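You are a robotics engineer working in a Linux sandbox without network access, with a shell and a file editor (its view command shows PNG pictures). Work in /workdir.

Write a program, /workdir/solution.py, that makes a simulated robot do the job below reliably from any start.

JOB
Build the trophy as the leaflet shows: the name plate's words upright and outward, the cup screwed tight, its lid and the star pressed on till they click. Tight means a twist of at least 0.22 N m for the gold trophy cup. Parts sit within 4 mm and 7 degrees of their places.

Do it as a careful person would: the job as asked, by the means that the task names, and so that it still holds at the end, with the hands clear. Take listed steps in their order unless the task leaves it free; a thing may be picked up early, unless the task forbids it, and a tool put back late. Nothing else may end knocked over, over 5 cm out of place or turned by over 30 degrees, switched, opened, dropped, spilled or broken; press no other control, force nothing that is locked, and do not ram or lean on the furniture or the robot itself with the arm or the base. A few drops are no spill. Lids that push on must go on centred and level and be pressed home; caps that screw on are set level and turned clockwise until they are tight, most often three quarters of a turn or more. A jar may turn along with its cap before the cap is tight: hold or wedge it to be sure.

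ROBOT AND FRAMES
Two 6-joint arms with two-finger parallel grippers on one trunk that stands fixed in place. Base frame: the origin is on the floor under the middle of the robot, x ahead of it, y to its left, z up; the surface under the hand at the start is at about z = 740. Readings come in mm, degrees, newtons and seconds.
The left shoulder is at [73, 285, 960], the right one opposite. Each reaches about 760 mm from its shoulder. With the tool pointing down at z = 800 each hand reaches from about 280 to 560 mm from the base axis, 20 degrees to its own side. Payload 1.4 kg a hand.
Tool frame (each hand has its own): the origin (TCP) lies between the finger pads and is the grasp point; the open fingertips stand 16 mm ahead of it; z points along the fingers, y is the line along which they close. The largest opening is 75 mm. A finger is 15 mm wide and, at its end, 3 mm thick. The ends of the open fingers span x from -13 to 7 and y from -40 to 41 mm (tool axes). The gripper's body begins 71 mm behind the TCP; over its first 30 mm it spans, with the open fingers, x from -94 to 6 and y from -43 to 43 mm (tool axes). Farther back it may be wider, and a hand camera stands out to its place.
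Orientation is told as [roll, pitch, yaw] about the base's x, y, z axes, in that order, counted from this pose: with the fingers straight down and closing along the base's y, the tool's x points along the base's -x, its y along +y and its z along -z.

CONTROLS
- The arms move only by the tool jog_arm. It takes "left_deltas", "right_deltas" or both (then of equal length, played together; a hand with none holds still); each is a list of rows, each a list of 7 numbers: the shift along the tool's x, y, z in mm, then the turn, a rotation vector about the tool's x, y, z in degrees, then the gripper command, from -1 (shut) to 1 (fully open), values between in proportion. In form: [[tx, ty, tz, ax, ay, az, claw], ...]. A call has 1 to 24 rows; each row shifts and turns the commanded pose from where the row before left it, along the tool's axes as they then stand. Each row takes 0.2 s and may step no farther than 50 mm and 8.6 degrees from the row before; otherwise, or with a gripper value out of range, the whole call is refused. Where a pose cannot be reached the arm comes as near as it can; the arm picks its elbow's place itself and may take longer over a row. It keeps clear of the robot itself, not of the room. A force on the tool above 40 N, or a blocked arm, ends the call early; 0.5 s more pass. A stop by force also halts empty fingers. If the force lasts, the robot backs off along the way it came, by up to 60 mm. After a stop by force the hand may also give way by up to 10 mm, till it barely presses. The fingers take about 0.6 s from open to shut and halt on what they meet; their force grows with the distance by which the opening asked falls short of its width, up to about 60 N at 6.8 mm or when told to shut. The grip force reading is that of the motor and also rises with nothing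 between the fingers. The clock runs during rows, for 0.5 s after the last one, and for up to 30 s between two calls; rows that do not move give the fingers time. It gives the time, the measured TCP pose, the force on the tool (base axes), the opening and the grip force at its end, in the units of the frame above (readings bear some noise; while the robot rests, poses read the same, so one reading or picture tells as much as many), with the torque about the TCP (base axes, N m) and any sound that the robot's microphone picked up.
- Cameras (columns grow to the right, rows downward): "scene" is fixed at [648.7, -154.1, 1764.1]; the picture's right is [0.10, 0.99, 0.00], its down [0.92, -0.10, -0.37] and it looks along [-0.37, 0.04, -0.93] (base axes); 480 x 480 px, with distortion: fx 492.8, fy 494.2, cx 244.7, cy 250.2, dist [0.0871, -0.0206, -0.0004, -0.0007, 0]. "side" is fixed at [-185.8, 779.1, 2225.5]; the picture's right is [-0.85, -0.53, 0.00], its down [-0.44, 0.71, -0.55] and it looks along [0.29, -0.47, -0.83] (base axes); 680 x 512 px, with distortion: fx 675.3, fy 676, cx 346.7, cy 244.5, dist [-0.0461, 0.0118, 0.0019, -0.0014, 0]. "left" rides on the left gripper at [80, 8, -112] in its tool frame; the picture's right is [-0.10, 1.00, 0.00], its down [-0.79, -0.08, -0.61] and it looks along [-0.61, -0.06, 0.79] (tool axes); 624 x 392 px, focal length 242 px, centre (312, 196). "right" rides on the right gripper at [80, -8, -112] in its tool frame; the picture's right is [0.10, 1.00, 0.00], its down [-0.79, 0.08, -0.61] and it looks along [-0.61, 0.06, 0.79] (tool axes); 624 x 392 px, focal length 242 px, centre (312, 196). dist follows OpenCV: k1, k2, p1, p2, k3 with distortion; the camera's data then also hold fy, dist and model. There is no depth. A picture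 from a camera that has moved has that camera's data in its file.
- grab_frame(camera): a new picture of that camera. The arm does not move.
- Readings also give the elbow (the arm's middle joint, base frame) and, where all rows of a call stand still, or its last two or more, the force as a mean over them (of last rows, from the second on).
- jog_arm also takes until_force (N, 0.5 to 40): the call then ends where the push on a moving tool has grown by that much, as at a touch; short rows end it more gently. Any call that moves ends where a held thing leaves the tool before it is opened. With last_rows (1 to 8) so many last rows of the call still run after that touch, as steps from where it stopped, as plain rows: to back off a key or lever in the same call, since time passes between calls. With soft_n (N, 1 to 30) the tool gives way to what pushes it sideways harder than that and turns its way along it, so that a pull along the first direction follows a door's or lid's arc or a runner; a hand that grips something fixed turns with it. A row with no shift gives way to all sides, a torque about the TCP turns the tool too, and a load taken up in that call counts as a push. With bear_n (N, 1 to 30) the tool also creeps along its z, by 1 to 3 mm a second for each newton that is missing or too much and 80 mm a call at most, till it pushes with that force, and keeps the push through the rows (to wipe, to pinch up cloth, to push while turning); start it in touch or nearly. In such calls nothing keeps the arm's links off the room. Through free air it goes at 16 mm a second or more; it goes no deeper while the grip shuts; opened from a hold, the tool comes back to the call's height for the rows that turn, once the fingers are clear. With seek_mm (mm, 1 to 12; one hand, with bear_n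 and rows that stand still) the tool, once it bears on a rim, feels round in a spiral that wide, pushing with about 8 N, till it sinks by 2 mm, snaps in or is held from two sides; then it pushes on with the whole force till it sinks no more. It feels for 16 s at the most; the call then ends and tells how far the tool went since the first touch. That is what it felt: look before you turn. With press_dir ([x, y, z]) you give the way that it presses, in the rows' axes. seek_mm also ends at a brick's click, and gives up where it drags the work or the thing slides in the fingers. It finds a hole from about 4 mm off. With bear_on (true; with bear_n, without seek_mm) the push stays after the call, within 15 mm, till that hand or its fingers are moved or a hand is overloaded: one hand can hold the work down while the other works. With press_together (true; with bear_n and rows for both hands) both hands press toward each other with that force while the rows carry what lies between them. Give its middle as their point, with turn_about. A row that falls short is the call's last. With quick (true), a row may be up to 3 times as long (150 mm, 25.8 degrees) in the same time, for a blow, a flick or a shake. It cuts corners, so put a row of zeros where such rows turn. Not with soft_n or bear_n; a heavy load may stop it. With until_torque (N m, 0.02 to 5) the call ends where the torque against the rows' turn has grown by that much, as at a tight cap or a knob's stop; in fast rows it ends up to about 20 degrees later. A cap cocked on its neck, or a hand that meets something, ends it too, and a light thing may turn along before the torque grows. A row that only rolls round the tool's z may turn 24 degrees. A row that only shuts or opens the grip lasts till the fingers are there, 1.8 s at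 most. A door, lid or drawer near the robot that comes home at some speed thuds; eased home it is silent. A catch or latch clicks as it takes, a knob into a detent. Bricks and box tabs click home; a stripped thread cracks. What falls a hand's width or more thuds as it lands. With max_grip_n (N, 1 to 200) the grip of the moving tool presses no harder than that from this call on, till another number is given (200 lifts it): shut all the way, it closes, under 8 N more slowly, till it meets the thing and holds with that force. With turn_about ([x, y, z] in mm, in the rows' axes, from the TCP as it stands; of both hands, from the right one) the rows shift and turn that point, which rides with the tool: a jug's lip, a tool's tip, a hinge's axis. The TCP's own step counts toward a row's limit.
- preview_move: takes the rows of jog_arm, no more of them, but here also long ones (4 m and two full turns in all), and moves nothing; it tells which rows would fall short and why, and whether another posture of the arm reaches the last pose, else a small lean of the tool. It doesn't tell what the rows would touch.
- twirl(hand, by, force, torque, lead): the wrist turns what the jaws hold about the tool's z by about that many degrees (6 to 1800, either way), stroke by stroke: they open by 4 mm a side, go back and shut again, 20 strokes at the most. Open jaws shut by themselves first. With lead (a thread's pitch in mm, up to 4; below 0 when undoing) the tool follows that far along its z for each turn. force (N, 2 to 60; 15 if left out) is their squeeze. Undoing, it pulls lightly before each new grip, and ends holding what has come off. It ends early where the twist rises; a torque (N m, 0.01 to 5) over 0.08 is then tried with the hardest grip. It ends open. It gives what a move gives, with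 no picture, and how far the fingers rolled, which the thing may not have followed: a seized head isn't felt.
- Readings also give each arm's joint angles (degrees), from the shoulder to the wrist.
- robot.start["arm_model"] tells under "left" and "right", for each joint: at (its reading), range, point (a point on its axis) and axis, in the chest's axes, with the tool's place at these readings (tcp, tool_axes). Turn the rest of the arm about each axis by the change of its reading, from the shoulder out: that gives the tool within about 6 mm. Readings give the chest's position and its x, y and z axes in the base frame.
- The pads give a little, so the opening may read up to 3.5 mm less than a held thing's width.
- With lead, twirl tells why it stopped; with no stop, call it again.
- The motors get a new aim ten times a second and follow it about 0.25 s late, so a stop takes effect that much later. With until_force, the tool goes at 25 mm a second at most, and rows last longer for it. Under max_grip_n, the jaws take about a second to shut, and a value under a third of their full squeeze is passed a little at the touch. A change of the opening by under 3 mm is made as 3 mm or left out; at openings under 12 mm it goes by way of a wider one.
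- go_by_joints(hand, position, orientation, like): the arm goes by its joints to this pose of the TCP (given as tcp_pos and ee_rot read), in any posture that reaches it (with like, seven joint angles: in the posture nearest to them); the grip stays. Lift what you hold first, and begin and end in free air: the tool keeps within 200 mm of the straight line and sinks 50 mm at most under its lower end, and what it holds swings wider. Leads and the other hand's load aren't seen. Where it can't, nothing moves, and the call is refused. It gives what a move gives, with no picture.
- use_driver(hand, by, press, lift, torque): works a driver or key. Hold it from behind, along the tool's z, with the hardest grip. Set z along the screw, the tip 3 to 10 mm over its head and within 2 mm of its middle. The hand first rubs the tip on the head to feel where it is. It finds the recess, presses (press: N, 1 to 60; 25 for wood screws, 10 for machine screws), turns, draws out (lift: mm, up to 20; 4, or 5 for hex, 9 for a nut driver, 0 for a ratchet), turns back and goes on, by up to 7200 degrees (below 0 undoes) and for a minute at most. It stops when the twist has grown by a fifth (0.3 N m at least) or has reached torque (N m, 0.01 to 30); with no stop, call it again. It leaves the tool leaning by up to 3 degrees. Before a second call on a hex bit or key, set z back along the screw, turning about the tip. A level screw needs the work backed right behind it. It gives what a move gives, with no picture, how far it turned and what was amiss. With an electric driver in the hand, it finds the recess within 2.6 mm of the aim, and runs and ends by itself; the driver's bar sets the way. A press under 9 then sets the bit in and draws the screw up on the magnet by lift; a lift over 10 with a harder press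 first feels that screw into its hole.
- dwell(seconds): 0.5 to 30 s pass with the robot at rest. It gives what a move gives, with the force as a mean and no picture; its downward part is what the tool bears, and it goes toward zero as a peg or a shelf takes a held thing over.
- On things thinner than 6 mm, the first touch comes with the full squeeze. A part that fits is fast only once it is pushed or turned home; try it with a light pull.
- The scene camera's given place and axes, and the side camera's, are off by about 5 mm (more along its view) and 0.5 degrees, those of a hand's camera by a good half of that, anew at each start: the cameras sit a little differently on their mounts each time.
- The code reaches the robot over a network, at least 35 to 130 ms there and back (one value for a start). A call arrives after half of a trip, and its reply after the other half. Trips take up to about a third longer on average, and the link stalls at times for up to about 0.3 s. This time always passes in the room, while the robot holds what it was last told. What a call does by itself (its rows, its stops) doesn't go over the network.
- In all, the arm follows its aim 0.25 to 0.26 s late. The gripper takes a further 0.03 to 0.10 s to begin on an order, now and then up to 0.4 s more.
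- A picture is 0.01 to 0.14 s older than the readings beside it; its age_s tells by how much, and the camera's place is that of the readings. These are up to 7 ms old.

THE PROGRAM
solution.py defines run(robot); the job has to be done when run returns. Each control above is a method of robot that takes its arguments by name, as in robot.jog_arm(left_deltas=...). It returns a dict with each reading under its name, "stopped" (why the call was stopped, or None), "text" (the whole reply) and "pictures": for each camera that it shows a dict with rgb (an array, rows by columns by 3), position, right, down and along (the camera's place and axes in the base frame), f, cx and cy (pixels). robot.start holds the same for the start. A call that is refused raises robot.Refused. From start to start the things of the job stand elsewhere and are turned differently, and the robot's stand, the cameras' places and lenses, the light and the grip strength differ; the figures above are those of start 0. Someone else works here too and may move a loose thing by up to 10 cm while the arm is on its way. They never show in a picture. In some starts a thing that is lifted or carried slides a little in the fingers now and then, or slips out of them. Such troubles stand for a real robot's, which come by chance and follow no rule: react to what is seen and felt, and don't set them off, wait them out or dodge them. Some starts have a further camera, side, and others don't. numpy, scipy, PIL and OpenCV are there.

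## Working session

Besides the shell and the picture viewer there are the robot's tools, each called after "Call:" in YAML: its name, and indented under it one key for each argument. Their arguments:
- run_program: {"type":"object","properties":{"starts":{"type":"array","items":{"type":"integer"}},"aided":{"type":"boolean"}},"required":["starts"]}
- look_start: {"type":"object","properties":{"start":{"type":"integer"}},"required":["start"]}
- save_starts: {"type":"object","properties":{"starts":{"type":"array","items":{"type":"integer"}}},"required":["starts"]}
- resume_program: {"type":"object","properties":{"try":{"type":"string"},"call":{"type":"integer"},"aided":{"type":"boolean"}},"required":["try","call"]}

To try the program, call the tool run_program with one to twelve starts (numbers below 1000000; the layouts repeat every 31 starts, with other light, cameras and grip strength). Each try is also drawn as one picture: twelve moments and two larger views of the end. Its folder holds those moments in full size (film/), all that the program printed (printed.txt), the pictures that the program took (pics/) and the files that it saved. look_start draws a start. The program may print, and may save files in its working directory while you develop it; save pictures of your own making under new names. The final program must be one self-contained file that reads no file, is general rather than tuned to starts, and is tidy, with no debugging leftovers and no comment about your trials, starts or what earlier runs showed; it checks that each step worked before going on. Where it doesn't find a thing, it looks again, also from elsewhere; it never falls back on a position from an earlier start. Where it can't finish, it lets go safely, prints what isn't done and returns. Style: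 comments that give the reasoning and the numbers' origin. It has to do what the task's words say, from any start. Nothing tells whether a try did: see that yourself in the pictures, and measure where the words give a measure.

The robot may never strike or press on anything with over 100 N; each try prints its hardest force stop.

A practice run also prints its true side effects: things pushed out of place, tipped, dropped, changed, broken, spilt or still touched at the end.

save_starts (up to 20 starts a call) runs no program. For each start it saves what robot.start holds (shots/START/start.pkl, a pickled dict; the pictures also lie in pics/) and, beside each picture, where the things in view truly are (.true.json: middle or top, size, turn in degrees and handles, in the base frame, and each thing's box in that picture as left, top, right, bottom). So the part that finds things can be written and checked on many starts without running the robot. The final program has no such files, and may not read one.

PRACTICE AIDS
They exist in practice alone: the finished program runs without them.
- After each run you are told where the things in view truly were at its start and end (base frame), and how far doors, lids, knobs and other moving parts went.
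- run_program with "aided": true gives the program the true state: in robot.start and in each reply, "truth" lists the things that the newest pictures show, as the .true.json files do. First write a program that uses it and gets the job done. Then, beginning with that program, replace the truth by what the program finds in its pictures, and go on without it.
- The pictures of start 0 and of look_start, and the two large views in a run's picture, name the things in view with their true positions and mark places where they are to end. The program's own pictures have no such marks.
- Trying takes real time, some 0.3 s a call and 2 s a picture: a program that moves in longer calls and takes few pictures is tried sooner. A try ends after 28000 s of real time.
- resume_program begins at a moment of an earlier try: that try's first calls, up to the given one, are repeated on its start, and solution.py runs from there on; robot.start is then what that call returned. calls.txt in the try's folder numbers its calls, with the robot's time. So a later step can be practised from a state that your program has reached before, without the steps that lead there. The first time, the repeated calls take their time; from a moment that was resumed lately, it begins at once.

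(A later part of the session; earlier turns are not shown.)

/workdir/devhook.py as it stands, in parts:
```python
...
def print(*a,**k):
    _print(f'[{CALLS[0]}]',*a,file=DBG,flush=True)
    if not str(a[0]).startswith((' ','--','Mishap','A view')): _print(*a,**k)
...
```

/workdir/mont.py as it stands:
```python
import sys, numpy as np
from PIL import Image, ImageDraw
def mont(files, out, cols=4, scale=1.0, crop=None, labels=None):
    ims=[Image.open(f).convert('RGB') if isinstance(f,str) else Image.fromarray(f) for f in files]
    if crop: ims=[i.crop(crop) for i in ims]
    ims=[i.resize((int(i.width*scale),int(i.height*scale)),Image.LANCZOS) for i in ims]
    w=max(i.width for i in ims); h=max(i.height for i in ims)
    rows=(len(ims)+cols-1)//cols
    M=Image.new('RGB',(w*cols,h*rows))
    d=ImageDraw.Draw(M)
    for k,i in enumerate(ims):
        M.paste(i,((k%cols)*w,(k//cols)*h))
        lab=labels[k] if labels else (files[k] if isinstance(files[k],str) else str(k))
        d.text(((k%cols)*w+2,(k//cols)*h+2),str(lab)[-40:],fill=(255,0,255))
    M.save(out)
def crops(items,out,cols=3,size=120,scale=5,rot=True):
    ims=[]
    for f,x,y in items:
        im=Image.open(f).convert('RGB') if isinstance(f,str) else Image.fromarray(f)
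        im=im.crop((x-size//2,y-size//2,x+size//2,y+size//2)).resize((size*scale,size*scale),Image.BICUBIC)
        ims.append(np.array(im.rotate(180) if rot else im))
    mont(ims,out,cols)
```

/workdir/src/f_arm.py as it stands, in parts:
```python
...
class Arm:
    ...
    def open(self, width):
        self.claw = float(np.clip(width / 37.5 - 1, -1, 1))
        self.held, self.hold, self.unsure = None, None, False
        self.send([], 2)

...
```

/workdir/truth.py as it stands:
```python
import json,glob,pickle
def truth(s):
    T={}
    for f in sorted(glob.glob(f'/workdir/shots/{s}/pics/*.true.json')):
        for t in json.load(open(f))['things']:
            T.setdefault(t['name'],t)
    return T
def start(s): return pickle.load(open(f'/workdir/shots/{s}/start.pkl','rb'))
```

```bash
cd /workdir && cat src/f_arm.py src/h_bench.py src/z_run.py
```

```text
# ---------------------------------------------------------------------------------------------
# Moving one arm. Its joints are soft and stick, so moves are worked out joint by joint.
# ---------------------------------------------------------------------------------------------

class Trouble(Exception):
    """A step did not go as it should."""


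class Link:
    """The robot and its newest readings."""

    def __init__(self, robot):
        self.robot, self.reply = robot, robot.start

    def call(self, control, **arguments):
        self.reply = getattr(self.robot, control)(**arguments)
        return self.reply


class Arm:
    # Measured per joint: the angle by which it stops short of its aim, the play of its gear
    # to either side, and its stiffness in N m per degree.
    DRAG = np.array([0.24, 0.4, 0.48, 0.5, 0.46, 0.39])
    DRAG_PER_MM = np.array([0, 0.001, 0, 0, 0, 0])      # the shoulder's grows with the reach
    PLAY = np.array([0.13, 0.02, 0, 0, 0.09, 0.05])
    STIFFNESS = np.array([1.4, 1.4, 1.4, 0.175, 0.175, 0.175])
    SCATTER = np.array([0.12, 0.2, 0.2, 0.17, 0.14, 0.14])     # degrees by which its stop varies

    def __init__(self, link, name):
        self.link, self.name, self.side = link, name, 1 if name == 'left' else -1
        self.rig, self.table_hue = Rig(self.side), None
        self.held, self.hold = None, None       # the thing in the fingers and its pose in the tool frame
        self.grip, self.unsure = None, False    # how it is gripped, and whether that pose is in doubt
        self.claw, self.heard = 1.0, ''
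        self.width = 0.0                        # the opening at which the jaws last came to a halt
        self.push = np.zeros(3)                 # force that the tool is to exert, in N
        self.bias, self.play = np.array([0, 0, 1.0, 0, 0, 0]), np.zeros(6)
        self.command = self.motors

    def read(self, key):
        return np.array(self.link.reply[f'{self.name}_{key}'], float)

    @property
    def motors(self):
        rotation = Rotation.from_euler('xyz', self.read('ee_rot'), degrees=True).as_rotvec(degrees=True)
        return solve_joints(self.side, shift(self.read('tcp_pos')) @ twist(rotation) @ DOWN)

    @property
    def q(self):
        return self.motors + self.play

    @property
    def pose(self):
        return self.rig.tool(self.q)

    @property
    def opening(self):
        return float(self.read('opening'))

    @property
    def force(self):
        return np.array(self.link.reply.get(f'{self.name}_mean force', self.read('contact_force')), float)

    def resync(self):
        """Rows count from the commanded pose, which can't be read: this sets it to the present one."""
        self.command, self.push = self.motors, np.zeros(3)
        try:
            self.link.call('go_by_joints', hand=self.name, position=self.read('tcp_pos').tolist(),
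                           orientation=self.read('ee_rot').tolist(), like=self.read('joint angles').tolist())
        except self.link.robot.Refused:
            pass

    def rows(self, commands):
        """The jog rows that lead through these joint commands, within a row's 50 mm and 8.6 degrees."""
        rows = []
        for a, b in zip([self.command, *commands], commands):
            step = inverse(chain(self.side, a)[0]) @ chain(self.side, b)[0]
            poses = chain(self.side, np.linspace(a, b, int(max(norm(place(step)) / 42, norm(rotvec(step)) / 7.5)) + 2))[0]
            steps = inverse(poses[:-1]) @ poses[1:]
            rows += np.c_[place(steps), rotvec(steps), np.full(len(steps), self.claw)].tolist()
        return rows

    def send(self, commands, rest=1, **options):
        rows = self.rows(commands) + [[0, 0, 0, 0, 0, 0, self.claw]] * rest
        self.command = commands[-1] if len(commands) else self.command
        for first in range(0, len(rows), 24):
            before = self.motors
            reply = self.link.call('jog_arm', **{f'{self.name}_deltas': rows[first:first + 24]}, **options)
            self.play = np.clip(self.play - (self.motors - before), -self.PLAY, self.PLAY)
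            self.heard += str(reply.get('heard') or '')
            short = [key for key in reply if key.startswith(self.name) and 'out of reach' in key]
            if reply['stopped'] or short:
                self.resync()
                raise Trouble(f'the {self.name} arm stopped: {reply["stopped"] or short[0]}')

    def jacobian(self, q, point=(0, 0, 0)):
        """Shift of a point of the tool frame (mm) and turn of the tool (degrees) for a degree of each joint."""
        tool, places, axes = chain(self.side, q + self.rig.errors[:6])
        return np.c_[np.radians(np.cross(axes, carry(tool, point) - places)), axes].T

    def follow(self, path, free=True, rest=1):
        """Leads the joints through these angles, each aimed past its goal by its drag.

        In free air, part of what is left of the error goes into the tool's bias for the next moves.
        """
        start, last, motors = self.q, self.q, self.motors
        way, commands = np.zeros(6), []
        for q in path:
            moves = abs(q - last) > 0.1
            way, last = np.where(moves, np.sign(q - last), way), np.where(moves, q, last)
            J = self.jacobian(q)
            aim = last + (self.DRAG + self.DRAG_PER_MM * np.degrees(norm(J[:2, 0])) + self.PLAY) * way
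            # A force is made by aiming each joint off by its share of the torque, so the tool stays put.
            trim = np.degrees(J[:3].T) / 1000 @ self.push / self.STIFFNESS
            trim += np.linalg.solve(J.T @ J + 0.1 * np.eye(6), J.T @ self.bias)
            commands.append(np.where(way, aim, motors) + trim)
        self.send(commands, rest)
        if free:
            self.bias += 0.25 * J @ (np.clip(last - self.q, -0.8, 0.8) * (abs(self.q - start) > 0.2))

    def swing(self, corners, pace):
        """Goes through the joint angles in corners, starting and ending gently; pace in mm a row."""
        corners = np.vstack([self.q, corners])
        tools = chain(self.side, corners)[0]
        lengths = np.maximum(norm(np.diff(place(tools), axis=0), axis=1), 5 * abs(np.diff(corners, axis=0)).max(1))
        along = np.r_[0, np.cumsum(lengths + 1e-3)]
        stations = along[-1] * (1 - np.cos(np.linspace(0, np.pi, int(1.5 * along[-1] / pace) + 3)[1:])) / 2
        self.follow(np.array([np.interp(stations, along, column) for column in corners.T]).T)

    def line(self, *goals, pace=15, free=True):
        """Moves the tool straight to a goal pose; of several, at once to the first and then on through the rest."""
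        corners, poses = goals if len(goals) > 1 else [self.pose, *goals], []
        for a, b in zip(corners, corners[1:]):
            count = int(max(norm(place(b) - place(a)), 2 * norm(rotvec(b @ inverse(a)))) / pace) + 1
            poses += [between(a, b, k / count) for k in range(1, count + 1)]
        path = self.rig.joints(np.array([*goals[:-1][:1], *poses]))
        if leeway(path).min() < -1:
            raise Trouble(f'the {self.name} arm cannot reach that far')
        self.follow(path, free)

    def nudge(self, goal, point=None, pace=3, free=True, weights=(1, 1, 1, 0.6, 0.6, 0.3)):
        """A small move that brings a point of the tool frame where the goal pose puts it.

        Each joint that moves adds its scatter, so the set of joints is taken that promises the
        least error; weights count it in mm and degrees. Tells whether any move was worth making.
        """
        pose, point = self.pose, np.zeros(3) if point is None else point
        wanted = np.r_[carry(goal, point) - carry(pose, point), rotvec(goal @ inverse(pose))] * weights
        J = self.jacobian(self.q, point) * np.array(weights)[:, None]
        # Elbow and wrist stop less surely as the arm straightens.
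        scatter = self.SCATTER * (1 + np.array([0, 0, 1, 1, 0, 0]) * (max(80 - self.q[2], 0) / 30) ** 2)
        options = []
        for used in itertools.product((0, 1), repeat=6):
            step = np.linalg.lstsq(J * used, wanted, rcond=None)[0]
            if (abs(step) > 0.11).sum() == sum(used) and leeway(self.q + step) > min(0, leeway(self.q)) - 0.5:
                options.append((norm(J @ step - wanted) ** 2 + norm(J * used * scatter) ** 2, step))
        step = min(options, key=lambda option: option[0])[1]
        if abs(step).max() < 0.1:
            return False
        self.follow(np.linspace(self.q, self.q + step, int(norm(wanted[:3]) / pace) + 2)[1:], free)
        return True

    def settle(self, goal, point=None, tries=3, **options):
        """Gets as near to the goal pose as the joints' friction allows."""
        if norm(place(goal) - place(self.pose)) > 12 or norm(rotvec(goal @ inverse(self.pose))) > 4:
            self.line(goal)
        for _ in range(tries):
            if not self.nudge(goal, point, **options):
                break

    def press(self, newtons):
        """Bears down with that force, where the tool is."""
        self.push = -newtons * Z
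        self.follow([self.q], free=False, rest=3)

    def open(self, width):
        self.claw = float(np.clip(width / 37.5 - 1, -1, 1))
        self.held, self.hold, self.unsure = None, None, False
        self.send([], 2)

    def shut(self, newtons):
        self.claw = -1.0
        self.send([], 3, max_grip_n=newtons)
        self.width = self.opening
        return self.width

    def look(self):
        """A picture from the hand's camera, posed in the base frame, with the hand's own cover marked."""
        view = View(self.link.robot.grab_frame(camera=self.name)['pictures'][self.name], self.table_hue)
        view.reading, view.pose = self.q, self.rig.camera(self.q)
        return self.covered(view)

    def covered(self, view):
        view.cover = (fingers(self.opening, 1) + PALM).moved(view.pose @ inverse(self.rig.mount))
        view.paint(view.cover, view.labels, colour=UNSEEN)
        return view


# ---------------------------------------------------------------------------------------------
# The bench: what is known of the things on it, and how to look at them.
# ---------------------------------------------------------------------------------------------

# Each part's pose in the finished trophy, from the leaflet and the parts' heights.
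SEATS = {'plate': shift(0, -46.6, 5), 'drum': shift(0, 0, 30), 'dish': shift(0, 0, 48), 'column': shift(0, 0, 52),
         'top': shift(0, 0, 116), 'stem': shift(0, 0, 132), 'cup': shift(0, 0, 160), 'lid': shift(0, 0, 212),
         'star': shift(0, 0, 234)}

# Viewpoints for measuring an arm: bearing from the line to the parts, radius, height, tilt, swing, roll.
# They stay above the rod (z = 909) and bring every joint into play.
SURVEY = [(0, 250, 1000, 0, 0, 0), (22, 360, 965, 5, 0, -10), (28, 300, 970, 0, 0, -60), (15, 340, 980, 15, -30, -25),
          (0, 420, 965, 22, 0, 0), (-15, 340, 980, 15, 30, 25), (-25, 330, 970, 0, 0, 60), (-20, 370, 965, 5, 0, 10),
          (-8, 400, 965, 12, -15, 80), (8, 400, 965, 12, 15, -80), (0, 330, 1060, 20, 0, 0)]
# Viewpoints for finding things again: a few first, then more.
OVERVIEWS = [[(0, 300, 980, 5, 0, 0), (20, 380, 965, 15, 0, 0), (-20, 380, 965, 15, 0, 0)],
             [(45, 280, 980, 0, 0, 0), (0, 200, 1000, -10, 0, 0), (-45, 280, 980, 0, 0, 0), (0, 460, 965, 30, 0, 0)]]


class Bench:
    def __init__(self, robot):
        self.link = Link(robot)
        self.arms = [Arm(self.link, 'left'), Arm(self.link, 'right')]
        self.arms[0].other, self.arms[1].other = self.arms[::-1]
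        self.room = Room()
        self.lost_at = 400 * X                  # where a thing last left the fingers unbidden
        self.poses, self.built = {}, {}         # poses of the loose things, and of the parts on the base in its frame
        self.clicked = set()                    # the parts that were heard to click home

    def model(self, name):
        if name == 'base':
            return sum((MODELS[part].moved(seat) for part, seat in self.built.items()), MODELS['base'])
        return MODELS[name]

    def top(self, name):
        return carry(self.poses[name], self.model(name).points)[:, 2].max()

    def note(self, name, pose):
        """Records where a thing now stands (None: nowhere), for finding it and for keeping clear of it."""
        posts = self.room.posts
        for key in (name, 'rod') if name == 'base' else (name,):
            self.poses.pop(key, None)
            posts.pop(key, None)
        if pose is None:
            return
        self.poses[name] = pose
        if name == 'base':
            stack = max([0] + [seat[2, 3] + MODELS[part].points[:, 2].max() for part, seat in self.built.items()])
            posts[name] = [(*carry(pose, [x, y, 0])[:2], 34, TABLE + 41) for x in (-22, 22) for y in (-25, 22)]
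            posts['rod'] = [(*pose[:2, 3], 10, TABLE + ROD_TIP), (*pose[:2, 3], 29, TABLE + stack)]
        elif name in ('stand', 'plate'):
            length, radius = (58, 24) if name == 'stand' else (24, 10)
            posts[name] = [(*carry(pose, MODELS[name].middle + x * X)[:2], radius, self.top(name))
                           for x in np.linspace(-length, length, 5)]
        else:
            middle = carry(pose, MODELS[name].middle)[:2]
            posts[name] = [(*middle, norm(carry(pose, MODELS[name].points)[:, :2] - middle, axis=1).max(), self.top(name))]

    def load(self, arm):
        """Some points on the held thing, in the tool frame."""
        if arm.held:
            points = self.model(arm.held).points
            return carry(arm.hold, points[::len(points) // 60 + 1])

    def travel(self, arm, goal):
        q = arm.rig.joints(goal)
        if leeway(q) < 0:
            raise Trouble(f'the {arm.name} arm cannot reach that far')
        arm.swing(self.room.route(arm, q, self.load(arm)), 22 if arm.held else 36)

    def park(self, arm):
        """Takes an arm high and to its own side, out of the other's way."""
        home = facing(arm.side, polar(arm.side, 22 * arm.side, 270, 1070), 25)
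        if norm(place(arm.pose) - place(home)) > 25:
            self.travel(arm, home)

    def visit(self, arm, goal):
        """Goes to a viewpoint and yields its picture, unless there is no way."""
        try:
            self.travel(arm, goal)
        except Trouble as trouble:
            print(f'A viewpoint is left out: {trouble}.')
        else:
            yield self.observe(arm)

    def tour(self, arm, target, viewpoints):
        """Pictures of the table round the target from the viewpoints, raised where they aren't free."""
        for bearing, radius, z, tilt, swing, roll in viewpoints:
            for higher in range(0, 150, 25):
                point = polar(arm.side, heading(target - shoulder(arm.side)) + bearing, radius - higher / 2, z + higher)
                goal = facing(arm.side, point, tilt + higher / 10) @ turn(X, -swing) @ turn(Z, -roll)
                q = arm.rig.joints(goal)
                if leeway(q) > 2 and self.room.clearance(arm, q, arm.opening, self.load(arm)) > 20:
                    yield from self.visit(arm, goal)
                    break

    def circle_round(self, arm, point):
        """Pictures of a point on the table from up to four sides, past what stands on it."""
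        eyes = np.vstack([circle(radius, z, 24) for radius in (140, 190) for z in (260, 310)])
        wrists = (turn(Y, -np.array([0, 15, 30]))[:, None] @ DOWN @ turn(Z, np.arange(-90, 91, 30))).reshape(-1, 4, 4)
        toward = heading(point - shoulder(arm.side))
        tools = shift(point) @ turn(Z, toward) @ shift(eyes)[:, None] @ wrists @ shift(-place(arm.rig.mount))
        x, y, z = np.moveaxis(place(inverse(tools @ arm.rig.mount) @ shift(point)), -1, 0)
        q = arm.rig.joints(tools)
        # The fingers cover the lower half of the picture.
        able = (abs(x / z) < 0.8) & (abs(y / z + 0.28) < 0.2) & (leeway(q) > 3)
        able &= self.room.clearance(arm, q, arm.opening, self.load(arm)) > 25
        for bearing in (90, 180, 270, 0):
            off = abs(wrap(heading(eyes.T) - bearing))[:, None]
            cost = np.where(able & (off < 45), off / 30 + abs(q[..., 5]) / 60 + abs(x / z) + z / 100, np.inf)
            if cost.min() < np.inf:
                yield from self.visit(arm, tools[np.unravel_index(cost.argmin(), cost.shape)])

    def survey(self):
        """Finds the kit, and measures both arms against it."""
        for arm in self.arms:
            arm.resync()
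            arm.open(75)
        # Until the things are known, nothing may sweep lower than the rod's tip.
        self.room.posts['unknown'] = [(450, 0, 600, TABLE + ROD_TIP)]
        for arm in self.arms:
            self.park(arm)
        scene = View(self.link.robot.grab_frame(camera='scene')['pictures']['scene'])
        marks = scene.on_level(small_blobs(scene), TABLE + 12)
        marks = marks[(marks[:, 0] > 180) & (norm(marks[:, :2], axis=1) < 850)]
        if len(marks) < 3:
            raise Trouble('the parts are not in view')
        surveys = {}
        for arm in self.arms:
            views = surveys[arm.rig] = list(self.tour(arm, np.median(marks, 0), SURVEY))
            self.park(arm)
            arm.table_hue = np.median([view.table_hue for view in views], 0)
            arm.rig.measure_mount(views[::2])
            for view in views:
                arm.covered(view)
            align_roughly(arm.rig, views, marks)
        views = [view.posed(rig.camera(view.reading)) for rig in surveys for view in surveys[rig]]
        poses = identify({name: sum((sightings(view, name, MODELS[name]) for view in views), []) for name in KIT})
        calibrate(surveys, poses)
        del self.room.posts['unknown']
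        self.enter(poses)
        self.room.chart([scene] + [view.posed(rig.camera(view.reading)) for rig in surveys for view in surveys[rig]])
        if len(poses) < len(KIT):
            self.take_stock()

    def enter(self, poses):
        for name, pose in poses.items():
            if name == 'rack':
                self.note('plate', pose @ PLATE_IN_STAND)
            self.note('stand' if name == 'rack' else name, pose)

    def lookouts(self, doubtful):
        """Tours that may show the things in the list, which shrinks meanwhile: (arm, target, viewpoints)."""
        for viewpoints, rank in ((OVERVIEWS[0], 0), (OVERVIEWS[0], 1), (OVERVIEWS[1], 0), (OVERVIEWS[1], 1)):
            done = []
            for name in list(doubtful):
                target = place(self.poses[name]) if name in self.poses else self.lost_at
                arm = sorted(self.arms, key=lambda arm: norm(target - shoulder(arm.side)) + 400 * bool(arm.held))[rank]
                bearing = heading(target - shoulder(arm.side))
                if name in doubtful and not any(other is arm and abs(bearing - earlier) < 25 for other, earlier in done):
                    done.append((arm, bearing))
                    yield arm, target, viewpoints

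    def take_stock(self):
        """Looks round, from more and more places, till every loose thing is accounted for."""
        settled = [*self.built, *(arm.held for arm in self.arms)]
        doubtful = [name for name in ('base', *SEATS, 'stand') if name not in settled]
        seen, views = {}, []
        # A thing that has been moved may be anywhere within 100 mm of where it was.
        self.room.posts['unknown'] = [(x, y, radius + 100, top) for name in (*doubtful, 'rod')
                                      for x, y, radius, top in self.room.posts.get(name, ())]
        try:
            for arm, target, viewpoints in self.lookouts(doubtful):
                self.park(arm.other)
                for view in self.tour(arm, target, viewpoints):
                    views.append(view)
                    doubtful[:] = [name for name in doubtful if not self.confirm(view, name)]
                    if not doubtful:
                        return
                racked = {'stand', 'plate'} <= set(doubtful) and ('plate' in self.poses) == ('stand' in self.poses)
                sought = [name for name in doubtful if not (racked and name in ('stand', 'plate'))] + ['rack'] * racked
                for name, view in itertools.product(sought, views):
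                    if (name, view) not in seen:
                        seen[name, view] = sightings(view, name, self.model(name))
                found = identify({name: sum((seen[name, view] for view in views), []) for name in sought},
                                 [carry(T, MODELS[name].middle)[:2] for name, T in self.poses.items() if name not in doubtful])
                print('    stock', doubtful, {n: place(T) for n, T in found.items()})  #DBG
                self.enter(found)
                found = [*found, *['stand', 'plate'] * ('rack' in found)]
                doubtful[:] = [name for name in doubtful if name not in found]
        finally:
            del self.room.posts['unknown']
        if set(doubtful) - {'stand'}:
            raise Trouble(f'not to be found: {", ".join(doubtful)}')

    def confirm(self, view, name):
        """Whether a picture shows a thing where it was noted or, if it is astray, on its seat in the trophy."""
        if name in self.poses:
            return self.sight(view, name) is not None
        due = next(part for part in SEATS if part not in self.built)
        if name != due or 'base' not in self.poses or not self.seated(view, name, self.seat(name)):
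            return False
        if name in ('lid', 'star') and name not in self.clicked:
            self.note(name, self.poses['base'] @ self.seat(name))
        else:
            self.build(name, self.seat(name))
        return True

    @staticmethod
    def seat(name):
        """Where a part comes to rest when it is put on; the cup then stands on its thread."""
        return shift(THREAD * (name == 'cup') * Z) @ SEATS[name]

    def build(self, name, seat):
        self.built[name] = seat
        self.note('base', self.poses['base'])

    def seated(self, view, name, seat):
        """Whether a picture shows the part on that seat, within the 4 mm that are allowed."""
        model, whole = MODELS[name], copy.copy(view)
        whole.cover = view.cover + model.moved(self.poses['base'] @ seat)
        base = self.sight(whole, 'base')
        base = self.poses['base'] if base is None else base
        trophy = self.model('base')
        fit = view.fit(model, base @ seat, (0.7, 0.7, 4, 0.5, 0.5, 0.5), 6, trophy.moved(base))
        # Edges that the trophy has without the part prove nothing: the lid's rim looks like the cup's.
        anyway = view.pixels(carry(base, view.contour(trophy, base, view.cover)[:, :3]))
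        weights = fit.weights * (cdist(fit.pixels, anyway).min(1, initial=99) > 3)
        support = weights @ fit.agreement / (weights.sum() + 8)
        print('    seated', name, round(fit.support, 2), round(support, 2), round(weights.sum()), round(merit(view, model, fit), 2), place(inverse(base @ seat) @ fit.pose))  #DBG
        return support > 0.5 and merit(view, model, fit) > 0.2 and abs(place(inverse(base @ seat) @ fit.pose)[2] - 1) < 4

    def observe(self, arm):
        """Takes a picture, and measures in it how the held thing sits in the fingers."""
        view = arm.look()
        if arm.held:
            fit = self.fit_held(arm, view.posed(arm.rig.mount))
            print('    hold', arm.held, round(fit.support, 2), place(fit.pose) - place(arm.hold), rotvec(fit.pose @ inverse(arm.hold)), arm.opening)  #DBG
            if fit.support > (0.25 if arm.held == 'base' else 0.4):
                arm.hold = fit.pose
            else:
                arm.unsure = True
            held = self.model(arm.held).moved(view.pose @ inverse(arm.rig.mount) @ arm.hold)
            view.cover += held
            view.paint(held, view.labels, colour=UNSEEN)
        return view

    def fit_held(self, arm, view):
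        """The jaws centre a thing, but it may slide down the pads and swivel between them."""
        model, pads = self.model(arm.held), arm.grip.pads
        turns = {'base': (0.2, 0.4, 0.2), 'plate': (0.2, 0.4, 0.2), 'star': (3, 2, 3)}.get(arm.held, (0.2, 2, 0.2))
        fit = view.fit(model, arm.hold, (2, 1.5, 1.5, *turns), 8, pivot=pads)
        # The plate is seen face on, where a swivel hardly spoils the fit; so others are always tried.
        if arm.held == 'base' or fit.support > 0.6 and arm.held != 'plate':
            return fit
        down = -arm.pose[2, :3] * [1, 0, 1]
        guesses = [shift(slide * down) @ about(carry(arm.hold, pads), turn(Y, degrees)) @ arm.hold
                   for slide in ((0,) if fit.support > 0.6 else (0, 8, 16, 24)) for degrees in (0, 10, -10, 20, -20, 32, -32, 45, -45)]
        other = max((view.fit(model, guess, (2, 1.5, 1.5, turns[0], 5, turns[2]), 8, pivot=pads) for guess in guesses),
                    key=lambda other: merit(view, model, other))
        change = other.pose @ inverse(fit.pose)
        print('    other', round(fit.support, 2), round(other.support, 2), rotvec(change), carry(other.pose, pads) - carry(fit.pose, pads))  #DBG
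        moved = abs(rotvec(change)[1]) > 6 or norm(carry(other.pose, pads) - carry(fit.pose, pads)) > 4
        return other if moved and other.support > fit.support + 0.05 else fit

    def sight(self, view, name):
        """The pose that a picture gives a thing near its noted place, or None if it isn't there."""
        model, guess, company = self.model(name), self.poses[name], (name,)
        if name == 'plate' and guess[2, 2] > 0.9:
            model, company = MODELS['rack'].moved(inverse(PLATE_IN_STAND)), ('plate', 'stand')
        others = sum((self.model(other).moved(T) for other, T in self.poses.items()
                      if other not in company and norm(place(T) - place(guess)) < 170), Model())
        spin = 0.02 if name in ROUND and abs(guess[2, 2]) > 0.99 else 8
        for reach in (12, 30):
            fit = view.fit(model, guess, (10, 10, 1.5, 0.15, 0.15, spin), reach, others)
            print('    sight', name, round(fit.support, 2), round(merit(view, model, fit), 2), place(fit.pose) - place(guess), rotvec(fit.pose @ inverse(guess)))  #DBG
            if merit(view, model, fit) > 0.5 and norm(place(fit.pose) - place(guess)) < 22:
                self.note(name, at([*fit.pose[:2, 3], guess[2, 3]], turn(Z, rotvec(fit.pose @ inverse(guess))[2]) @ guess))
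                return fit.pose
        return None

    def read_heading(self, arm):
        """Finds afresh which way the trophy faces. Only its foot tells: the rest looks alike from all sides."""
        foot = MODELS['base'] + MODELS['plate'].moved(SEATS['plate'])
        stack = Model(*self.model('base').pieces[len(foot.pieces):])
        headings, evidence, base = np.arange(0, 360, 0.5), [], self.poses['base']
        self.park(arm.other)
        for view in self.circle_round(arm, place(base)):
            found = max((view.fit(stack, base, (10, 10, 1.5, 0.15, 0.15, 0.02), reach) for reach in (10, 25)), key=lambda fit: fit.support)
            print('    stack', round(found.support, 2), place(found.pose) - place(base))  #DBG
            if found.support > 0.5:
                base = at([*found.pose[:2, 3], TABLE], base)
                fits = [view.fit(foot, found.pose @ turn(Z, a), (2, 2, 1.5, 0.15, 0.15, 8), 0, stack.moved(found.pose))
                        for a in range(0, 360, 10)]
                # By chance, marble and shadows bear out about 0.3 of the edges.
                evidence.append(np.max([max(fit.weights @ (fit.agreement - 0.3), 0) *
                                        np.exp(-(wrap(headings - heading(fit.pose[:3, 0])) / 4) ** 2) for fit in fits], 0))
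                print('    foot', [(round(float(headings[k])), round(evidence[-1][k])) for k in range(720) if evidence[-1][k] > max(1, evidence[-1][k - 1], evidence[-1][(k + 1) % 720])])  #DBG
        if not evidence:
            raise Trouble('the base is not where it was')
        self.note('base', shift(place(base)) @ turn(Z, headings[np.sum(evidence, 0).argmax()]))
        print('  heading', wrap(heading(self.poses['base'][:3, 0]))); tr(self, 'base')  #DBG

    def locate(self, arm, name):
        """A thing's pose, from a fresh picture."""
        view = self.observe(arm)
        if arm.unsure:
            raise Trouble(f'the {arm.held} is not in the fingers as it should be')
        pose = self.sight(view, name)
        if pose is None:
            raise Trouble(f'the {name} is not where it was')
        if name == 'base' and 'cup' in self.built:
            # A camera that is a degree askew sees foot and rim 4 mm out of line, and the rim is what counts.
            head = sum((MODELS[part].moved(self.built[part]) for part in ('cup', 'lid') if part in self.built), Model())
            fit = max((view.fit(head, pose, (3, 3, 1, 0.15, 0.15, 0.02), reach) for reach in (0, 9)), key=lambda fit: fit.support)
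            print('    head', round(fit.support, 2), place(fit.pose) - place(pose))  #DBG
            pose = fit.pose if fit.support > 0.55 else pose
        return pose


def run(robot):
    job = Job(robot)
    steps = job.steps()
    try:
        while steps:
            job.attempt(*steps[0][1:])
            print(f'Done: {steps.pop(0)[0]}.')
    except Trouble as trouble:
        print(f'Giving up, {trouble}. Not done: {"; ".join(step[0] for step in steps)}.')
    finally:
        job.stand_clear()
```

```bash
cd /workdir && cat build.py ed.py sh.py summ.py && cat src/c_parts.py
```

```text
# build.py EXPERIMENT [RUN CALL] [NAME=VALUE ...] -> dev solution ; build.py final
import sys,glob,pickle,re
src=''.join(open(f).read() for f in sorted(glob.glob('/workdir/src/[a-y]_*.py')))
opts=[a for a in sys.argv if '=' in a]; argv=[a for a in sys.argv if '=' not in a]
if argv[1]=='final':
    src=''.join(l for l in (src+open('/workdir/src/z_run.py').read()).splitlines(True) if not l.rstrip().endswith('#DBG'))
else:
    st=pickle.dumps(pickle.load(open(f'/workdir/runs/{argv[2]}/log.pkl','rb'))['states'][int(argv[3])]) if len(argv)>2 else None
    src+=open('/workdir/devhook.py').read()+f'RESUME={st!r}\nSTOP=RECOVER=None\n'+''.join(o+'\n' for o in opts)+open(argv[1]).read()
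compile(src,'solution.py','exec'); open('/workdir/solution.py','w').write(src)
class Ed:
    def __init__(s,f): s.f='/workdir/src/'+f if '/' not in f else f; s.s=open(s.f).read()
    def save(s): open(s.f,'w').write(s.s)
    def sub(s,a,b):
        assert s.s.count(a)==1,(a,s.s.count(a)); s.s=s.s.replace(a,b); s.save()
    def span(s,a,b,new):
        i=s.s.index(a); j=s.s.index(b,i) if b else len(s.s); s.s=s.s[:i]+new+s.s[j:]; s.save()
# sh.py RUN FROM TO [regex to keep] : compact debug listing
import sys,re
run,a,b=sys.argv[1],int(sys.argv[2]),int(sys.argv[3]); pat=sys.argv[4] if len(sys.argv)>4 else '.'; part=sys.argv[5].split(',') if len(sys.argv)>5 else []
for l in open(f'/workdir/runs/{run}/dbg.txt'):
    m=re.match(r'\[(\d+)\] (.*)',l)
    if not m or not a<=int(m[1])<=b or re.match(r'\s*(call \d|-- mishap)',m[2]): continue
    t=m[2].strip()
    if t.startswith('truth'):
        t=' '.join(p.strip() for p in t[6:].split('|') if p.split()[0] in part)
        if not t: continue
        t='truth '+t.replace('.0','')
    elif not re.search(pat,t): continue
    t=re.sub(r'(-?\d+\.\d{3,})',lambda k:f'{float(k[1]):.1f}',t); t=re.sub(r'\[([-\d. e+]+)\]',lambda k:'['+' '.join(f'{float(x):.1f}'.rstrip('0').rstrip('.').replace('-0','0') if abs(float(x))<.05 else f'{float(x):.1f}'.rstrip('0').rstrip('.') for x in k[1].split())+']',t)
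    print(m[1],re.sub(' +',' ',t).replace('the commanded pose is now the measured one','')[:170])
import sys,glob,re
for d in sorted(sum((glob.glob(f'/workdir/runs/{p}_start*') for p in sys.argv[1:]),[]),key=lambda d:(d.split('_start')[0],int(d.split('start')[1]))):
    L=open(d+'/dbg.txt').read().split('\n'); out=[]; taps=low=0
    for l in L:
        m=re.match(r'\[(\d+)\] (.*)',l)
        if not m: continue
        c,t=m.groups(); w=t.split()
        if not w: continue
        if w[0]=='tap': taps+=1
        elif w[0]=='lower' and not re.match(r'\s*lower \[-?0\. +-?0\.\]',t): low+=1
        elif w[0]=='move': out.append(f'mv-{w[1]}{w[2][0]}')
        elif w[0]=='before': taps+=1
        elif w[0]=='Mishap:': out.append(f'\n   !{c} {t[8:90]}')
        elif t.startswith('A view'): out.append('noview')
        elif w[0]=='--' and w[1] not in('over','base','hover','fetched','righted','mishap'):
            out.append(f"{w[1] if w[1]!='cup' or w[2]!='screwed' else 'screw'}@{c}"+(f'/{taps}t' if taps else '')+(f'/{low}w' if low else '')); taps=low=0
        elif 'ALL DONE' in t or 'Error' in t or 'Giving' in t: out.append(t[:150])
    print(d.split('/')[-1],' '.join(out))


# ---------------------------------------------------------------------------------------------
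# The kit and the gripper, as measured in close-up pictures. A part's origin is the middle of
# its underside, with z up as it stands in the finished trophy.
# ---------------------------------------------------------------------------------------------

BORE = 3.15                                     # radius of the holes that go over the 6 mm rod
ROD_TIP = 169.0                                 # above the table
THREAD = 4.5                                    # the cup's way down its thread: turns, and mm
PLATE_IN_STAND = shift(-25, 0, 4)
STAR_MIDDLE = 30.0                              # above the peg's end


def through(height):
    return [(BORE, 0), (BORE, height)]


def star_outline(tip, notch):
    return [carry(turn(Z, 36 * k), [0, notch if k % 2 else tip, 0])[:2] for k in range(10)]


MODELS = {
    'base': Model(box(GREY, (-44.7, 44.7), (-44.7, 44.7), (1.5, 30)),
                  Lathe(GREY, [(3, 30), (3, ROD_TIP)], flank=0.5),
                  box(GOLD, (-35.5, 35.5), (-50, -45), (3, 5), 0.4),
                  box(GOLD, (-35.5, -28), (-50, -45), (5, 23), 0.4),
                  box(GOLD, (28, 35.5), (-50, -45), (5, 23), 0.4)),
    'plate': Model(box(GREY, (-31, 31), (-1, 1), (0, 38))),
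    'stand': Model(box(GOLD, (-75, 75), (-20, 20), (0, 14)), box(GREY, (49, 55), (-3, 3), (14, 14.2))),
    'drum': Model(Lathe(GREY, [(27.85, 0), (27.85, 18)], through(18), [(27.85, 18), (BORE, 18)])),
    'dish': Model(Lathe(GOLD, [(26, 0), (26.8, 2), (26.8, 6), (24.6, 12)], through(2.3) + [(21.8, 2.31), (21.8, 12)],
                        [(24.6, 12), (21.8, 12), (21.8, 2.31), (BORE, 2.3)], 0.3)),
    'column': Model(Lathe(BLUE, [(19.55, 0), (19.55, 70)], [(16.8, 0), (16.8, 70)], [(19.55, 70), (16.8, 70)])),
    'top': Model(Lathe(GREY, [(16.5, 0), (16.5, 6), (23.85, 6.01), (23.85, 13.5), (18, 16)], through(16),
                       [(23.85, 13.5), (BORE, 16)], 0.5)),
    'stem': Model(Lathe(GOLD, [(16, 0), (16, 3.7), (9, 9), (9, 24), (12, 28)], through(28),
                        [(16, 3.7), (12, 28), (BORE, 28)], 0.5)),
    'cup': Model(Lathe(GOLD, [(14.2, 0), (14.2, 2.5), (7, 8), (7, 14), (19.7, 22), (24, 30), (26.5, 42), (27.6, 58)],
                       [(19.5, 32.5), (24.1, 58)], [(14.2, 2.5), (27.6, 58), (24.1, 58), (19.5, 32.5)], 0.3)),
    'lid': Model(Lathe(GOLD, [(23, 0), (23, 6), (28, 6.01), (28, 8.8), (7.9, 18.5), (7.9, 30)], [(3.2, 20), (3.2, 30)],
                       [(28, 8.8), (7.9, 18.5), (7.9, 30), (3.2, 30)], 0.5)),
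    'star': Model((Prism(RED, star_outline(19, 9.3), -3, 3), shift(0, 0, STAR_MIDDLE) @ turn(X, 90)),
                  Lathe(GOLD, [(2.5, 0), (2.5, 8), (7, 8.01), (7, 11), (3.4, 11.01), (3.4, 21)], (),
                        [(7, 8.01), (7, 11)], 0.7)),
}
MODELS['rack'] = MODELS['stand'] + MODELS['plate'].moved(PLATE_IN_STAND)
# Lying down, the star rests on its collar and its top point, which tips it by 5.5 degrees.
STAR_LYING = shift(0, STAR_MIDDLE, 7.9) @ turn(X, 95.5)


def resting(name):
    """A part's pose as it is laid out on the table."""
    return STAR_LYING if name == 'star' else np.eye(4)


FINGER = [(-55.7, -51.9, 10.6, 21.4), (-13.6, -25.9, 8.4, 6.5), (3.9, -14.5, 7.8, 3.9), (15.6, -3.4, 7.7, 1.6)]
PALM = Model(box(GREY, (-94, 13), (-62, 62), (-100, -55), 0))
MOUNTS = {1: shift(80, 7.85, -111.1) @ twist([-28.43, -31.37, 91.75]),      # hand cameras in the tool frame
          -1: shift(80, -7.85, -112.2) @ twist([-30.56, -27.71, 81.08])}


def fingers(opening, grown=0.0):
    finger, pad = Finger(FINGER, grown), shift(0, opening / 2 - grown / 2, 0)
    return Model((finger, pad), (finger, np.diag([1.0, -1, 1, 1]) @ pad))
```

```bash
cd /workdir && python sh.py 050_start21 285 360 'lower|deeper|shut|hold|Mishap|bring|seated' stem | head -70; echo ------; python sh.py 050_start25 290 315 'lower|deeper|shut|hold|Mishap|bring' top | head -40; cat devhook.py; cat x7.py
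```

```text
288 deeper [0.4 -0.4 -4.2] [2.2 0.4 0.8]
289 lower [0 0] 12.7 [0.7 -0.3 -12.2] [0.3 0.2 0.9]
290 lower [0 0] 24.3 [1.8 0.3 -16.1] [0 0.6 4.6]
291 lower [1.5 0] 24.3 [1.1 0.2 -25.8] [0.5 -1 0.8]
292 lower [0 0] 41.8 [0.8 0.1 -42] [-0.1 0.4 0.2]
293 lower [0 0] 53.0 [0.7 0.1 -52.6] [-1.4 0.6 3.2]
296 seated top 0.93 0.82 52 0.89 [0.5 0.5 4]
296 bring stem right 2.2 25 280
303 shut stem 21.8 [-1.8 -1.2 -5.2] [0 0.4 -0.1]
305 hold stem 0.88 [-0.1 0.2 0] [-0.1 0.1 0] 21.8
308 hold stem 0.85 [0 0 0.1] [0 0.2 0] 21.8
311 hold stem 0.86 [0 0 0] [0 0 0] 21.8
319 deeper [0.5 -0.5 -7.5] [-0.1 0.7 0.6]
320 lower [0 0] 13.2 [-0.3 -0.4 -13.7] [-0.4 0.5 0.3]
322 Mishap: the right arm stopped: stopped in row 4 (right hand): the force on the tool passed its limit at 40 N (the readings are from after the stop); .
322 thread>lower>lead>line>_traced>follow>send
323 truth stem [336, -243, 905] y-9 t1
332 bring stem right 1.0 25 282
335 hold stem 0.88 [0.5 -0.1 -0.9] [0 2.3 0] 21.6
339 hold stem 0.87 [0.1 0 -0.1] [0 0.2 0] 21.6
351 deeper [1.8 0.4 -8.3] [0.5 -0.4 0.6]
352 lower [0 0] 13.6 [-0.5 -0.1 -14.2] [-0.3 0 0.5]
354 Mishap: the right arm stopped: stopped in row 5 (right hand): the force on the tool passed its limit at 40 N (the readings are from after the stop); .
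354 thread>lower>lead>line>_traced>follow>send
355 truth stem [336, -243, 906] y-9 t1
------
291 shut top 47.0 [-1.1 0.1 0.6] [0.1 0 -0.2]
293 hold top 0.85 [-0.5 0.1 -0.2] [0 0.4 0] 47.0
295 hold top 0.79 [-0.2 0.1 0.4] [0 -0.2 0] 47.0
299 hold top 0.8 [0 0 0.1] [0 0 0] 47.0
308 deeper [-0.7 -0.5 -4.5] [3 -0.2 2.2]
309 lower [0 0] 13.0 [-0.1 -0.3 -13.5] [0.3 -0.5 0.7]
310 lower [0 0] 27.1 [1.4 -0.3 -18.4] [0.4 -0.4 9.9]
312 Mishap: the right arm stopped: stopped in row 3 (right hand): the force on the tool passed its limit at 40 N (the readings are from after the stop); .
312 thread>lower>lead>line>_traced>follow>send
313 truth top [362, -290, 895] y1 t1


import sys, pickle, time, traceback
np.set_printoptions(precision=2,suppress=True,linewidth=170)
TN={'trophy base':'base','parts stand':'stand','white marble drum':'drum','gold column dish':'dish','blue column':'column','silver column top':'top','gold cup stem':'stem','gold trophy cup':'cup','gold cup lid':'lid','red star':'star','silver name plate':'plate'}
TT={}; LOG=[]; CALLS=[0]; B=[None]
class Spy:
    def __init__(s,robot): s.robot=robot; s.start=robot.start; s.Refused=robot.Refused; s.note(robot.start)
    def note(s,r):
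        for t in r.get('truth') or []: TT[TN.get(t['name'],t['name'])]=t
    def __getattr__(s,k):
        def f(**kw):
            CALLS[0]+=1; r=getattr(s.robot,k)(**kw); s.note(r)
            if k=='grab_frame':
                b=B[0]; arm=next((a for a in b.arms if a.name==kw['camera']),None)
                LOG.append(dict(call=CALLS[0],cam=kw['camera'],g=r,r=b.link.reply,q=arm.q if arm else None,held=arm.held if arm else None,hold=arm.hold if arm else None,poses=dict(b.poses),built=dict(b.built)))
            elif k!='preview_move':
                ex=[l for l in r['text'].split('\n') if l and 'joints allow a turn' not in l and not l.startswith(('left_','right_','chest','clock','stopped: None','stops'))]
                if ex: print('   call',CALLS[0],ex)
            return r
        return f
def compare(poses):
    A=[];Bb=[];N=[]
    for k,t in TT.items():
        if k in poses:
            m=MODELS['stand' if k=='rack' else k].middle; A.append(carry(poses[k],m)[:2]); Bb.append(t['centre'][:2]); N.append((k,t))
    if len(A)<2: return
    A=np.array(A);Bb=np.array(Bb); a,b=A-A.mean(0),Bb-Bb.mean(0); th=np.degrees(np.arctan2((a[:,0]*b[:,1]-a[:,1]*b[:,0]).sum(),(a*b).sum())); e=a@turn(Z,th)[:2,:2].T-b
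    print('  frame',A.mean(0)-Bb.mean(0),round(th,2),'scale',round(100*(norm(a)/norm(b)-1),2),'missing',set(KIT)-set(poses)-{'rack'},' '.join(f"{k}:{norm(x):.1f}"+(f"/{wrap(heading(poses[k][:3,0])+th-t['yaw']):.0f}" if k in SYMMETRY else '') for (k,t),x in zip(N,e)))
def state(b):
    return dict(poses=dict(b.poses),built=dict(b.built),clicked=set(b.clicked),lost=b.lost_at,maps=(b.room.walls,b.room.boards,b.room.table),arms=[{k:v for k,v in a.__dict__.items() if k not in('link','rig','other','grip')}|dict(errors=a.rig.errors,mount=a.rig.mount,gi=GRIPS[a.held].index(a.grip) if a.held else None) for a in b.arms],TT=dict(TT),call=CALLS[0])
def restore(b,st):
    b.built=st['built'] if isinstance(st['built'],dict) else {n:SEATS[n] for n in st['built']}; b.room.walls,b.room.boards,b.room.table=st['maps']; TT.update(st['TT']); CALLS[0]=st['call']; b.clicked=st.get('clicked',set()); b.lost_at=st.get('lost',b.lost_at)
    for a,d in zip(b.arms,st['arms']):
        d=dict(d); a.rig.errors=d.pop('errors'); a.rig.mount=d.pop('mount'); gi=d.pop('gi',0); a.__dict__.update(d); a.grip=GRIPS[a.held][gi] if a.held else None
    for n,p in st['poses'].items(): b.note(n,p)
STATES={}
MOVES=[]
_follow=Arm.follow
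def _traced(a,path,free=True,rest=1):
    q0,b0=a.q,a.bias.copy()
    try: _follow(a,path,free,rest)
    finally: MOVES.append(dict(call=CALLS[0],arm=a.name,q0=q0,path=np.array(path),free=free,bias=b0,cmd=a.command.copy(),trim=a.push.copy(),q=a.q,motors=a.motors,err=place(a.pose)-place(a.rig.tool(np.array(path[-1]))),F=a.force,held=a.held,who=traceback.extract_stack()[-2].name))
Arm.follow=_traced
_print=print; DBG=open('dbg.txt','w')
def print(*a,**k):
    _print(f'[{CALLS[0]}]',*a,file=DBG,flush=True)
    if not str(a[0]).startswith((' ','--','Mishap','A view')): _print(*a,**k)
def mark(tag): STATES[CALLS[0]]=pickle.loads(pickle.dumps(state(B[0]))); print(f'-- {tag} call {CALLS[0]} clock {B[0].link.reply["clock"]} cpu {time.process_time():.0f}')
def run(robot):
    spy=Spy(robot); b=B[0]=(Job if 'Job' in globals() else Bench)(spy)
    try:
        if RESUME: restore(b,pickle.loads(RESUME))
        experiment(b)
    except Exception: print(' '+traceback.format_exc()); print('>'.join(f.name for f in traceback.extract_tb(sys.exc_info()[2])[1:]),repr(sys.exc_info()[1]))
    finally:
        pickle.dump(dict(log=LOG,moves=MOVES,states=STATES,end=state(b)),open('log.pkl','wb'))
def tr(b,*names):
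    if not TT: return
    b.link.robot.grab_frame(camera='scene')
    print('  truth',' | '.join(f"{n} {TT[n]['centre']} y{TT[n]['yaw']:.0f} t{TT[n].get('tilt')}" for n in names if n in TT))
def experiment(b):
    done={'kit found':bool(RESUME),'base within reach':'drum' in b.built,'cup screwed tight':'cup' in b.built and b.built['cup'][2,3]<161}
    try:
        if RESUME and RECOVER: b.recover()
        for what,*step in b.steps():
            if done.get(what) or step[0] in b.built: continue
            b.attempt(*step); mark(what)
            if what=='kit found': compare(b.poses)
            if what==STOP: return
        print('ALL DONE')
    finally:
        if not STOP: b.stand_clear(); tr(b,'base','plate','cup','lid','star')
```

```bash
cd /workdir && cat > tmp/w10.py <<'E'
import sys,glob,re,numpy as np
for d in sorted(sum((glob.glob(f'/workdir/runs/{p}_start*') for p in sys.argv[1:]),[])):
    part=None; out=[]
    for l in open(d+'/dbg.txt'):
        m=re.match(r'\[(\d+)\]\s+bring (\w+) (\w+) ([\d.]+) (\d+)',l)
        if m: part=m[2]+'/'+m[5]
        m=re.match(r'\[(\d+)\]\s+lower \[(.*?)\] ([\d.]+) \[(.*?)\] \[(.*?)\]',l)
        if m:
            goal=float(m[3]); p=np.array(m[4].split(),float); F=np.array(m[5].split(),float)
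            if -p[2]<goal-3.2: out.append(f'{part}@{m[1]}:{-p[2]:.1f}/{goal:.0f}({F[2]:.0f}N)')
    if out: print(d.split('/')[-1],' '.join(out))
E
python tmp/w10.py 046 047 048 049 050 045 044 043 042 041 040
```

```text
046_start2 top/5@270:18.2/24(5N) top/5@271:18.7/24(8N) top/5@272:19.2/24(1N)
046_start4 stem/1@315:17.2/26(10N) stem/1@316:19.4/26(6N)
046_start5 dish/0@165:21.6/25(0N)
048_start10 stem/10@348:20.3/26(2N)
048_start11 drum/25@137:86.3/90(6N) drum/25@138:86.3/90(7N) drum/25@139:86.8/90(3N) drum/25@140:86.2/90(4N) drum/25@141:86.9/90(2N)
048_start15 dish/5@250:19.8/27(7N) dish/5@251:20.0/27(8N) dish/5@252:20.4/27(5N) dish/5@253:20.0/27(6N)
048_start7 dish/0@255:16.1/20(3N)
050_start20 drum/25@143:88.8/92(2N) drum/25@144:88.6/92(2N) drum/25@145:88.7/92(5N) drum/25@146:88.5/92(3N) drum/25@147:88.7/92(1N) stem/5@303:17.4/27(10N)
050_start21 drum/5@180:20.1/27(6N) drum/5@181:20.9/27(4N) drum/5@186:77.8/82(2N) drum/5@187:78.6/82(1N) drum/5@188:78.7/82(0N) drum/5@189:78.6/82(-0N) top/5@290:16.1/24(5N)
050_start24 dish/5@172:18.9/26(8N) dish/5@173:19.6/26(8N) top/5@261:15.3/23(6N) top/5@262:15.5/23(8N) stem/5@318:16.9/23(12N)
050_start25 top/0@310:18.4/27(10N) top/0@347:14.5/27(15N) top/0@348:14.4/27(12N)
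```

```bash
cd /workdir && sed -n 1,60p lab.py; grep -n "^31[0-3]\b\|^ *31[0-3][ :.]" runs/050_start25/calls.txt | cut -c1-900; grep -n "^\[31[0-2]\]" runs/050_start25/dbg.txt | cut -c1-400; grep -i "hardest\|force" runs/050_start25/printed.txt | head
```

```text
import pickle,sys,glob,time,os
for f in sorted(glob.glob('/workdir/src/[a-y]_*.py')): exec(compile(open(f).read(),f,'exec'))
from mont import mont,crops
from truth import truth,start
np.set_printoptions(precision=2,suppress=True,linewidth=170)
PAL=np.array([[0,90,0],[200,200,200],[255,200,0],[255,0,0],[0,0,255],[0,0,0]],np.uint8)
def tcp(r,h): return shift(r[h+'_tcp_pos'])@twist(Rotation.from_euler('xyz',r[h+'_ee_rot'],degrees=True).as_rotvec(degrees=True))@DOWN
def overlay(view,items,scale=3,crop=None,gamma=.8):
    im=cv2.resize((255*(view.rgb/255)**gamma).astype(np.uint8),None,fx=scale,fy=scale,interpolation=cv2.INTER_CUBIC)
    for model,T in items:
        E=view.contour(model,T,view.cover)
        if not len(E): continue
        for u,w in zip((view.pixels(carry(T,E[:,:3]))+.5)*scale-.5,E[:,6]):
            x,y=int(round(u[0])),int(round(u[1])); im[max(y-(scale>3),0):y+1,max(x-(scale>3),0):x+1]=(255,0,255) if w>.6 else (0,255,255)
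    if crop is not None:
        x,y,r=crop; x=np.clip(x,0,view.size[0]); y=np.clip(y,0,view.size[1]); im=np.pad(im,((r*scale,)*2,(r*scale,)*2,(0,0)))[int(y)*scale:(int(y)+2*r)*scale,int(x)*scale:(int(x)+2*r)*scale]
    return np.ascontiguousarray(im)
def load(run): return pickle.load(open(f'/workdir/runs/{run}/log.pkl','rb'))
SIDE={'left':1,'right':-1}
TN={'trophy base':'base','parts stand':'rack','white marble drum':'drum','gold column dish':'dish','blue column':'column','silver column top':'top','gold cup stem':'stem','gold trophy cup':'cup','gold cup lid':'lid','red star':'star','silver name plate':'plate'}
def logview(e,rig=None,hue=None):
    h=e['hand']; v=View(e['g']['pictures'][h],hue); v.reading=solve_joints(SIDE[h],tcp(e['r'],h)); v.opening=e['r'][h+'_opening']; v.pose=tcp(e['r'],h)@MOUNTS[SIDE[h]]
    if rig is not None:
        v.pose=rig.camera(v.reading); v.cover=(fingers(v.opening,1)+PALM).moved(v.pose@inverse(rig.mount)); v.paint(v.cover,v.labels,colour=UNSEEN)
    return v
def compare(poses,T):
    A=[];B=[];N=[]
    for n,t in T.items():
        if TN.get(n) in poses:
            k=TN[n]; m=MODELS['stand' if k=='rack' else k].middle; A.append(carry(poses[k],m)[:2]); B.append(t['centre'][:2]); N.append((k,t))
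    A=np.array(A);B=np.array(B); a,b=A-A.mean(0),B-B.mean(0); th=np.degrees(np.arctan2((a[:,0]*b[:,1]-a[:,1]*b[:,0]).sum(),(a*b).sum())); e=a@turn(Z,th)[:2,:2].T-b
    print('  frame',A.mean(0)-B.mean(0),round(th,2),'missing',set(KIT)-set(poses),' '.join(f"{k}:{norm(x):.1f}"+(f"/{wrap(heading(poses[k][:3,0])+th-t['yaw']):.0f}" if k in SYMMETRY else '') for (k,t),x in zip(N,e)))
def offline(D,pick):
    L=[e for e in D['log'] if e['hand'] in SIDE]; sv={}; sc=View(D['start']['pictures']['scene']); marks=sc.on_level(small_blobs(sc),TABLE+12)
    for h in SIDE:
        es=pick([e for e in L if e['hand']==h]); rig=Rig(SIDE[h]); vs=[logview(e) for e in es]; hue=np.median([v.table_hue for v in vs],0); rig.hue=hue
        rig.measure_mount(vs[:5]); sv[rig]=[logview(e,rig,hue) for e in es]; align_roughly(rig,sv[rig],marks); print(h,len(es),len(marks),place(rig.mount),rig.errors)
    t=time.time(); poses=identify([v.posed(rig.camera(v.reading)) for rig in sv for v in sv[rig]],KIT); print('identify',time.time()-t)
    T={t['name']:t for t in D['start']['truth']}
    for e in D['log']: T.update({t['name']:t for t in e['g']['truth']})
    compare(poses,T); t=time.time(); pics=calibrate(sv,poses); print('calibrate',time.time()-t,sum(len(p[2]) for p in pics)); compare(poses,T)
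    for rig in sv: print(rig.errors)
    return sv,poses,pics
def getcal(s):
    cal,poses=pickle.load(open(f'/workdir/tmp/cal{s}.pkl','rb')); rigs={}
    for s,e,m,hue in cal: r=Rig(s); r.errors[:len(e)]=e; r.mount,r.hue=m,hue; rigs[s]=r
    return rigs,poses
class FakeRobot:
    class Refused(Exception): pass
    def __init__(s,start): s.start=start
def fake(s):
    """Job with true poses for layout s, both arms parked, table = generous"""
    b=Job(FakeRobot(start(s))); T={TN[k]:v for k,v in truth(s).items() if k in TN}
    for k,t in T.items():
        if k=='plate': continue
        P=shift(*t['centre'][:2],TABLE)@turn(Z,t['yaw'])
        b.enter({k:P@STAR_LYING if k=='star' else P})
    for a in b.arms:
        H=facing(a.side, polar(a.side, 22*a.side, 270, 1070), 25); a.link.reply=dict(a.link.reply); b.link.reply[a.name+'_tcp_pos']=place(H); b.link.reply[a.name+'_ee_rot']=Rotation.from_matrix((H@inverse(DOWN))[:3,:3]).as_euler('xyz',degrees=True)
    st=start(s); vs=[View(st['pictures']['scene'])]*2
310:310 526.6 s jog_arm
311:311 527.7 s jog_arm
312:312 528.5 s go_by_joints
313:313 528.5 s grab_frame
155:[310]     lower [0. 0.] 27.06260658915744 [  1.39  -0.28 -18.45] [ 0.4 -0.4  9.9]
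156:[311]    call 311 ['stopped in row 3 (right hand): the force on the tool passed its limit at 40 N (the readings are from after the stop); the commanded pose is now the measured one']
157:[312] Mishap: the right arm stopped: stopped in row 3 (right hand): the force on the tool passed its limit at 40 N (the readings are from after the stop); the commanded pose is now the measured one.
158:[312]  thread>lower>lead>line>_traced>follow>send
```

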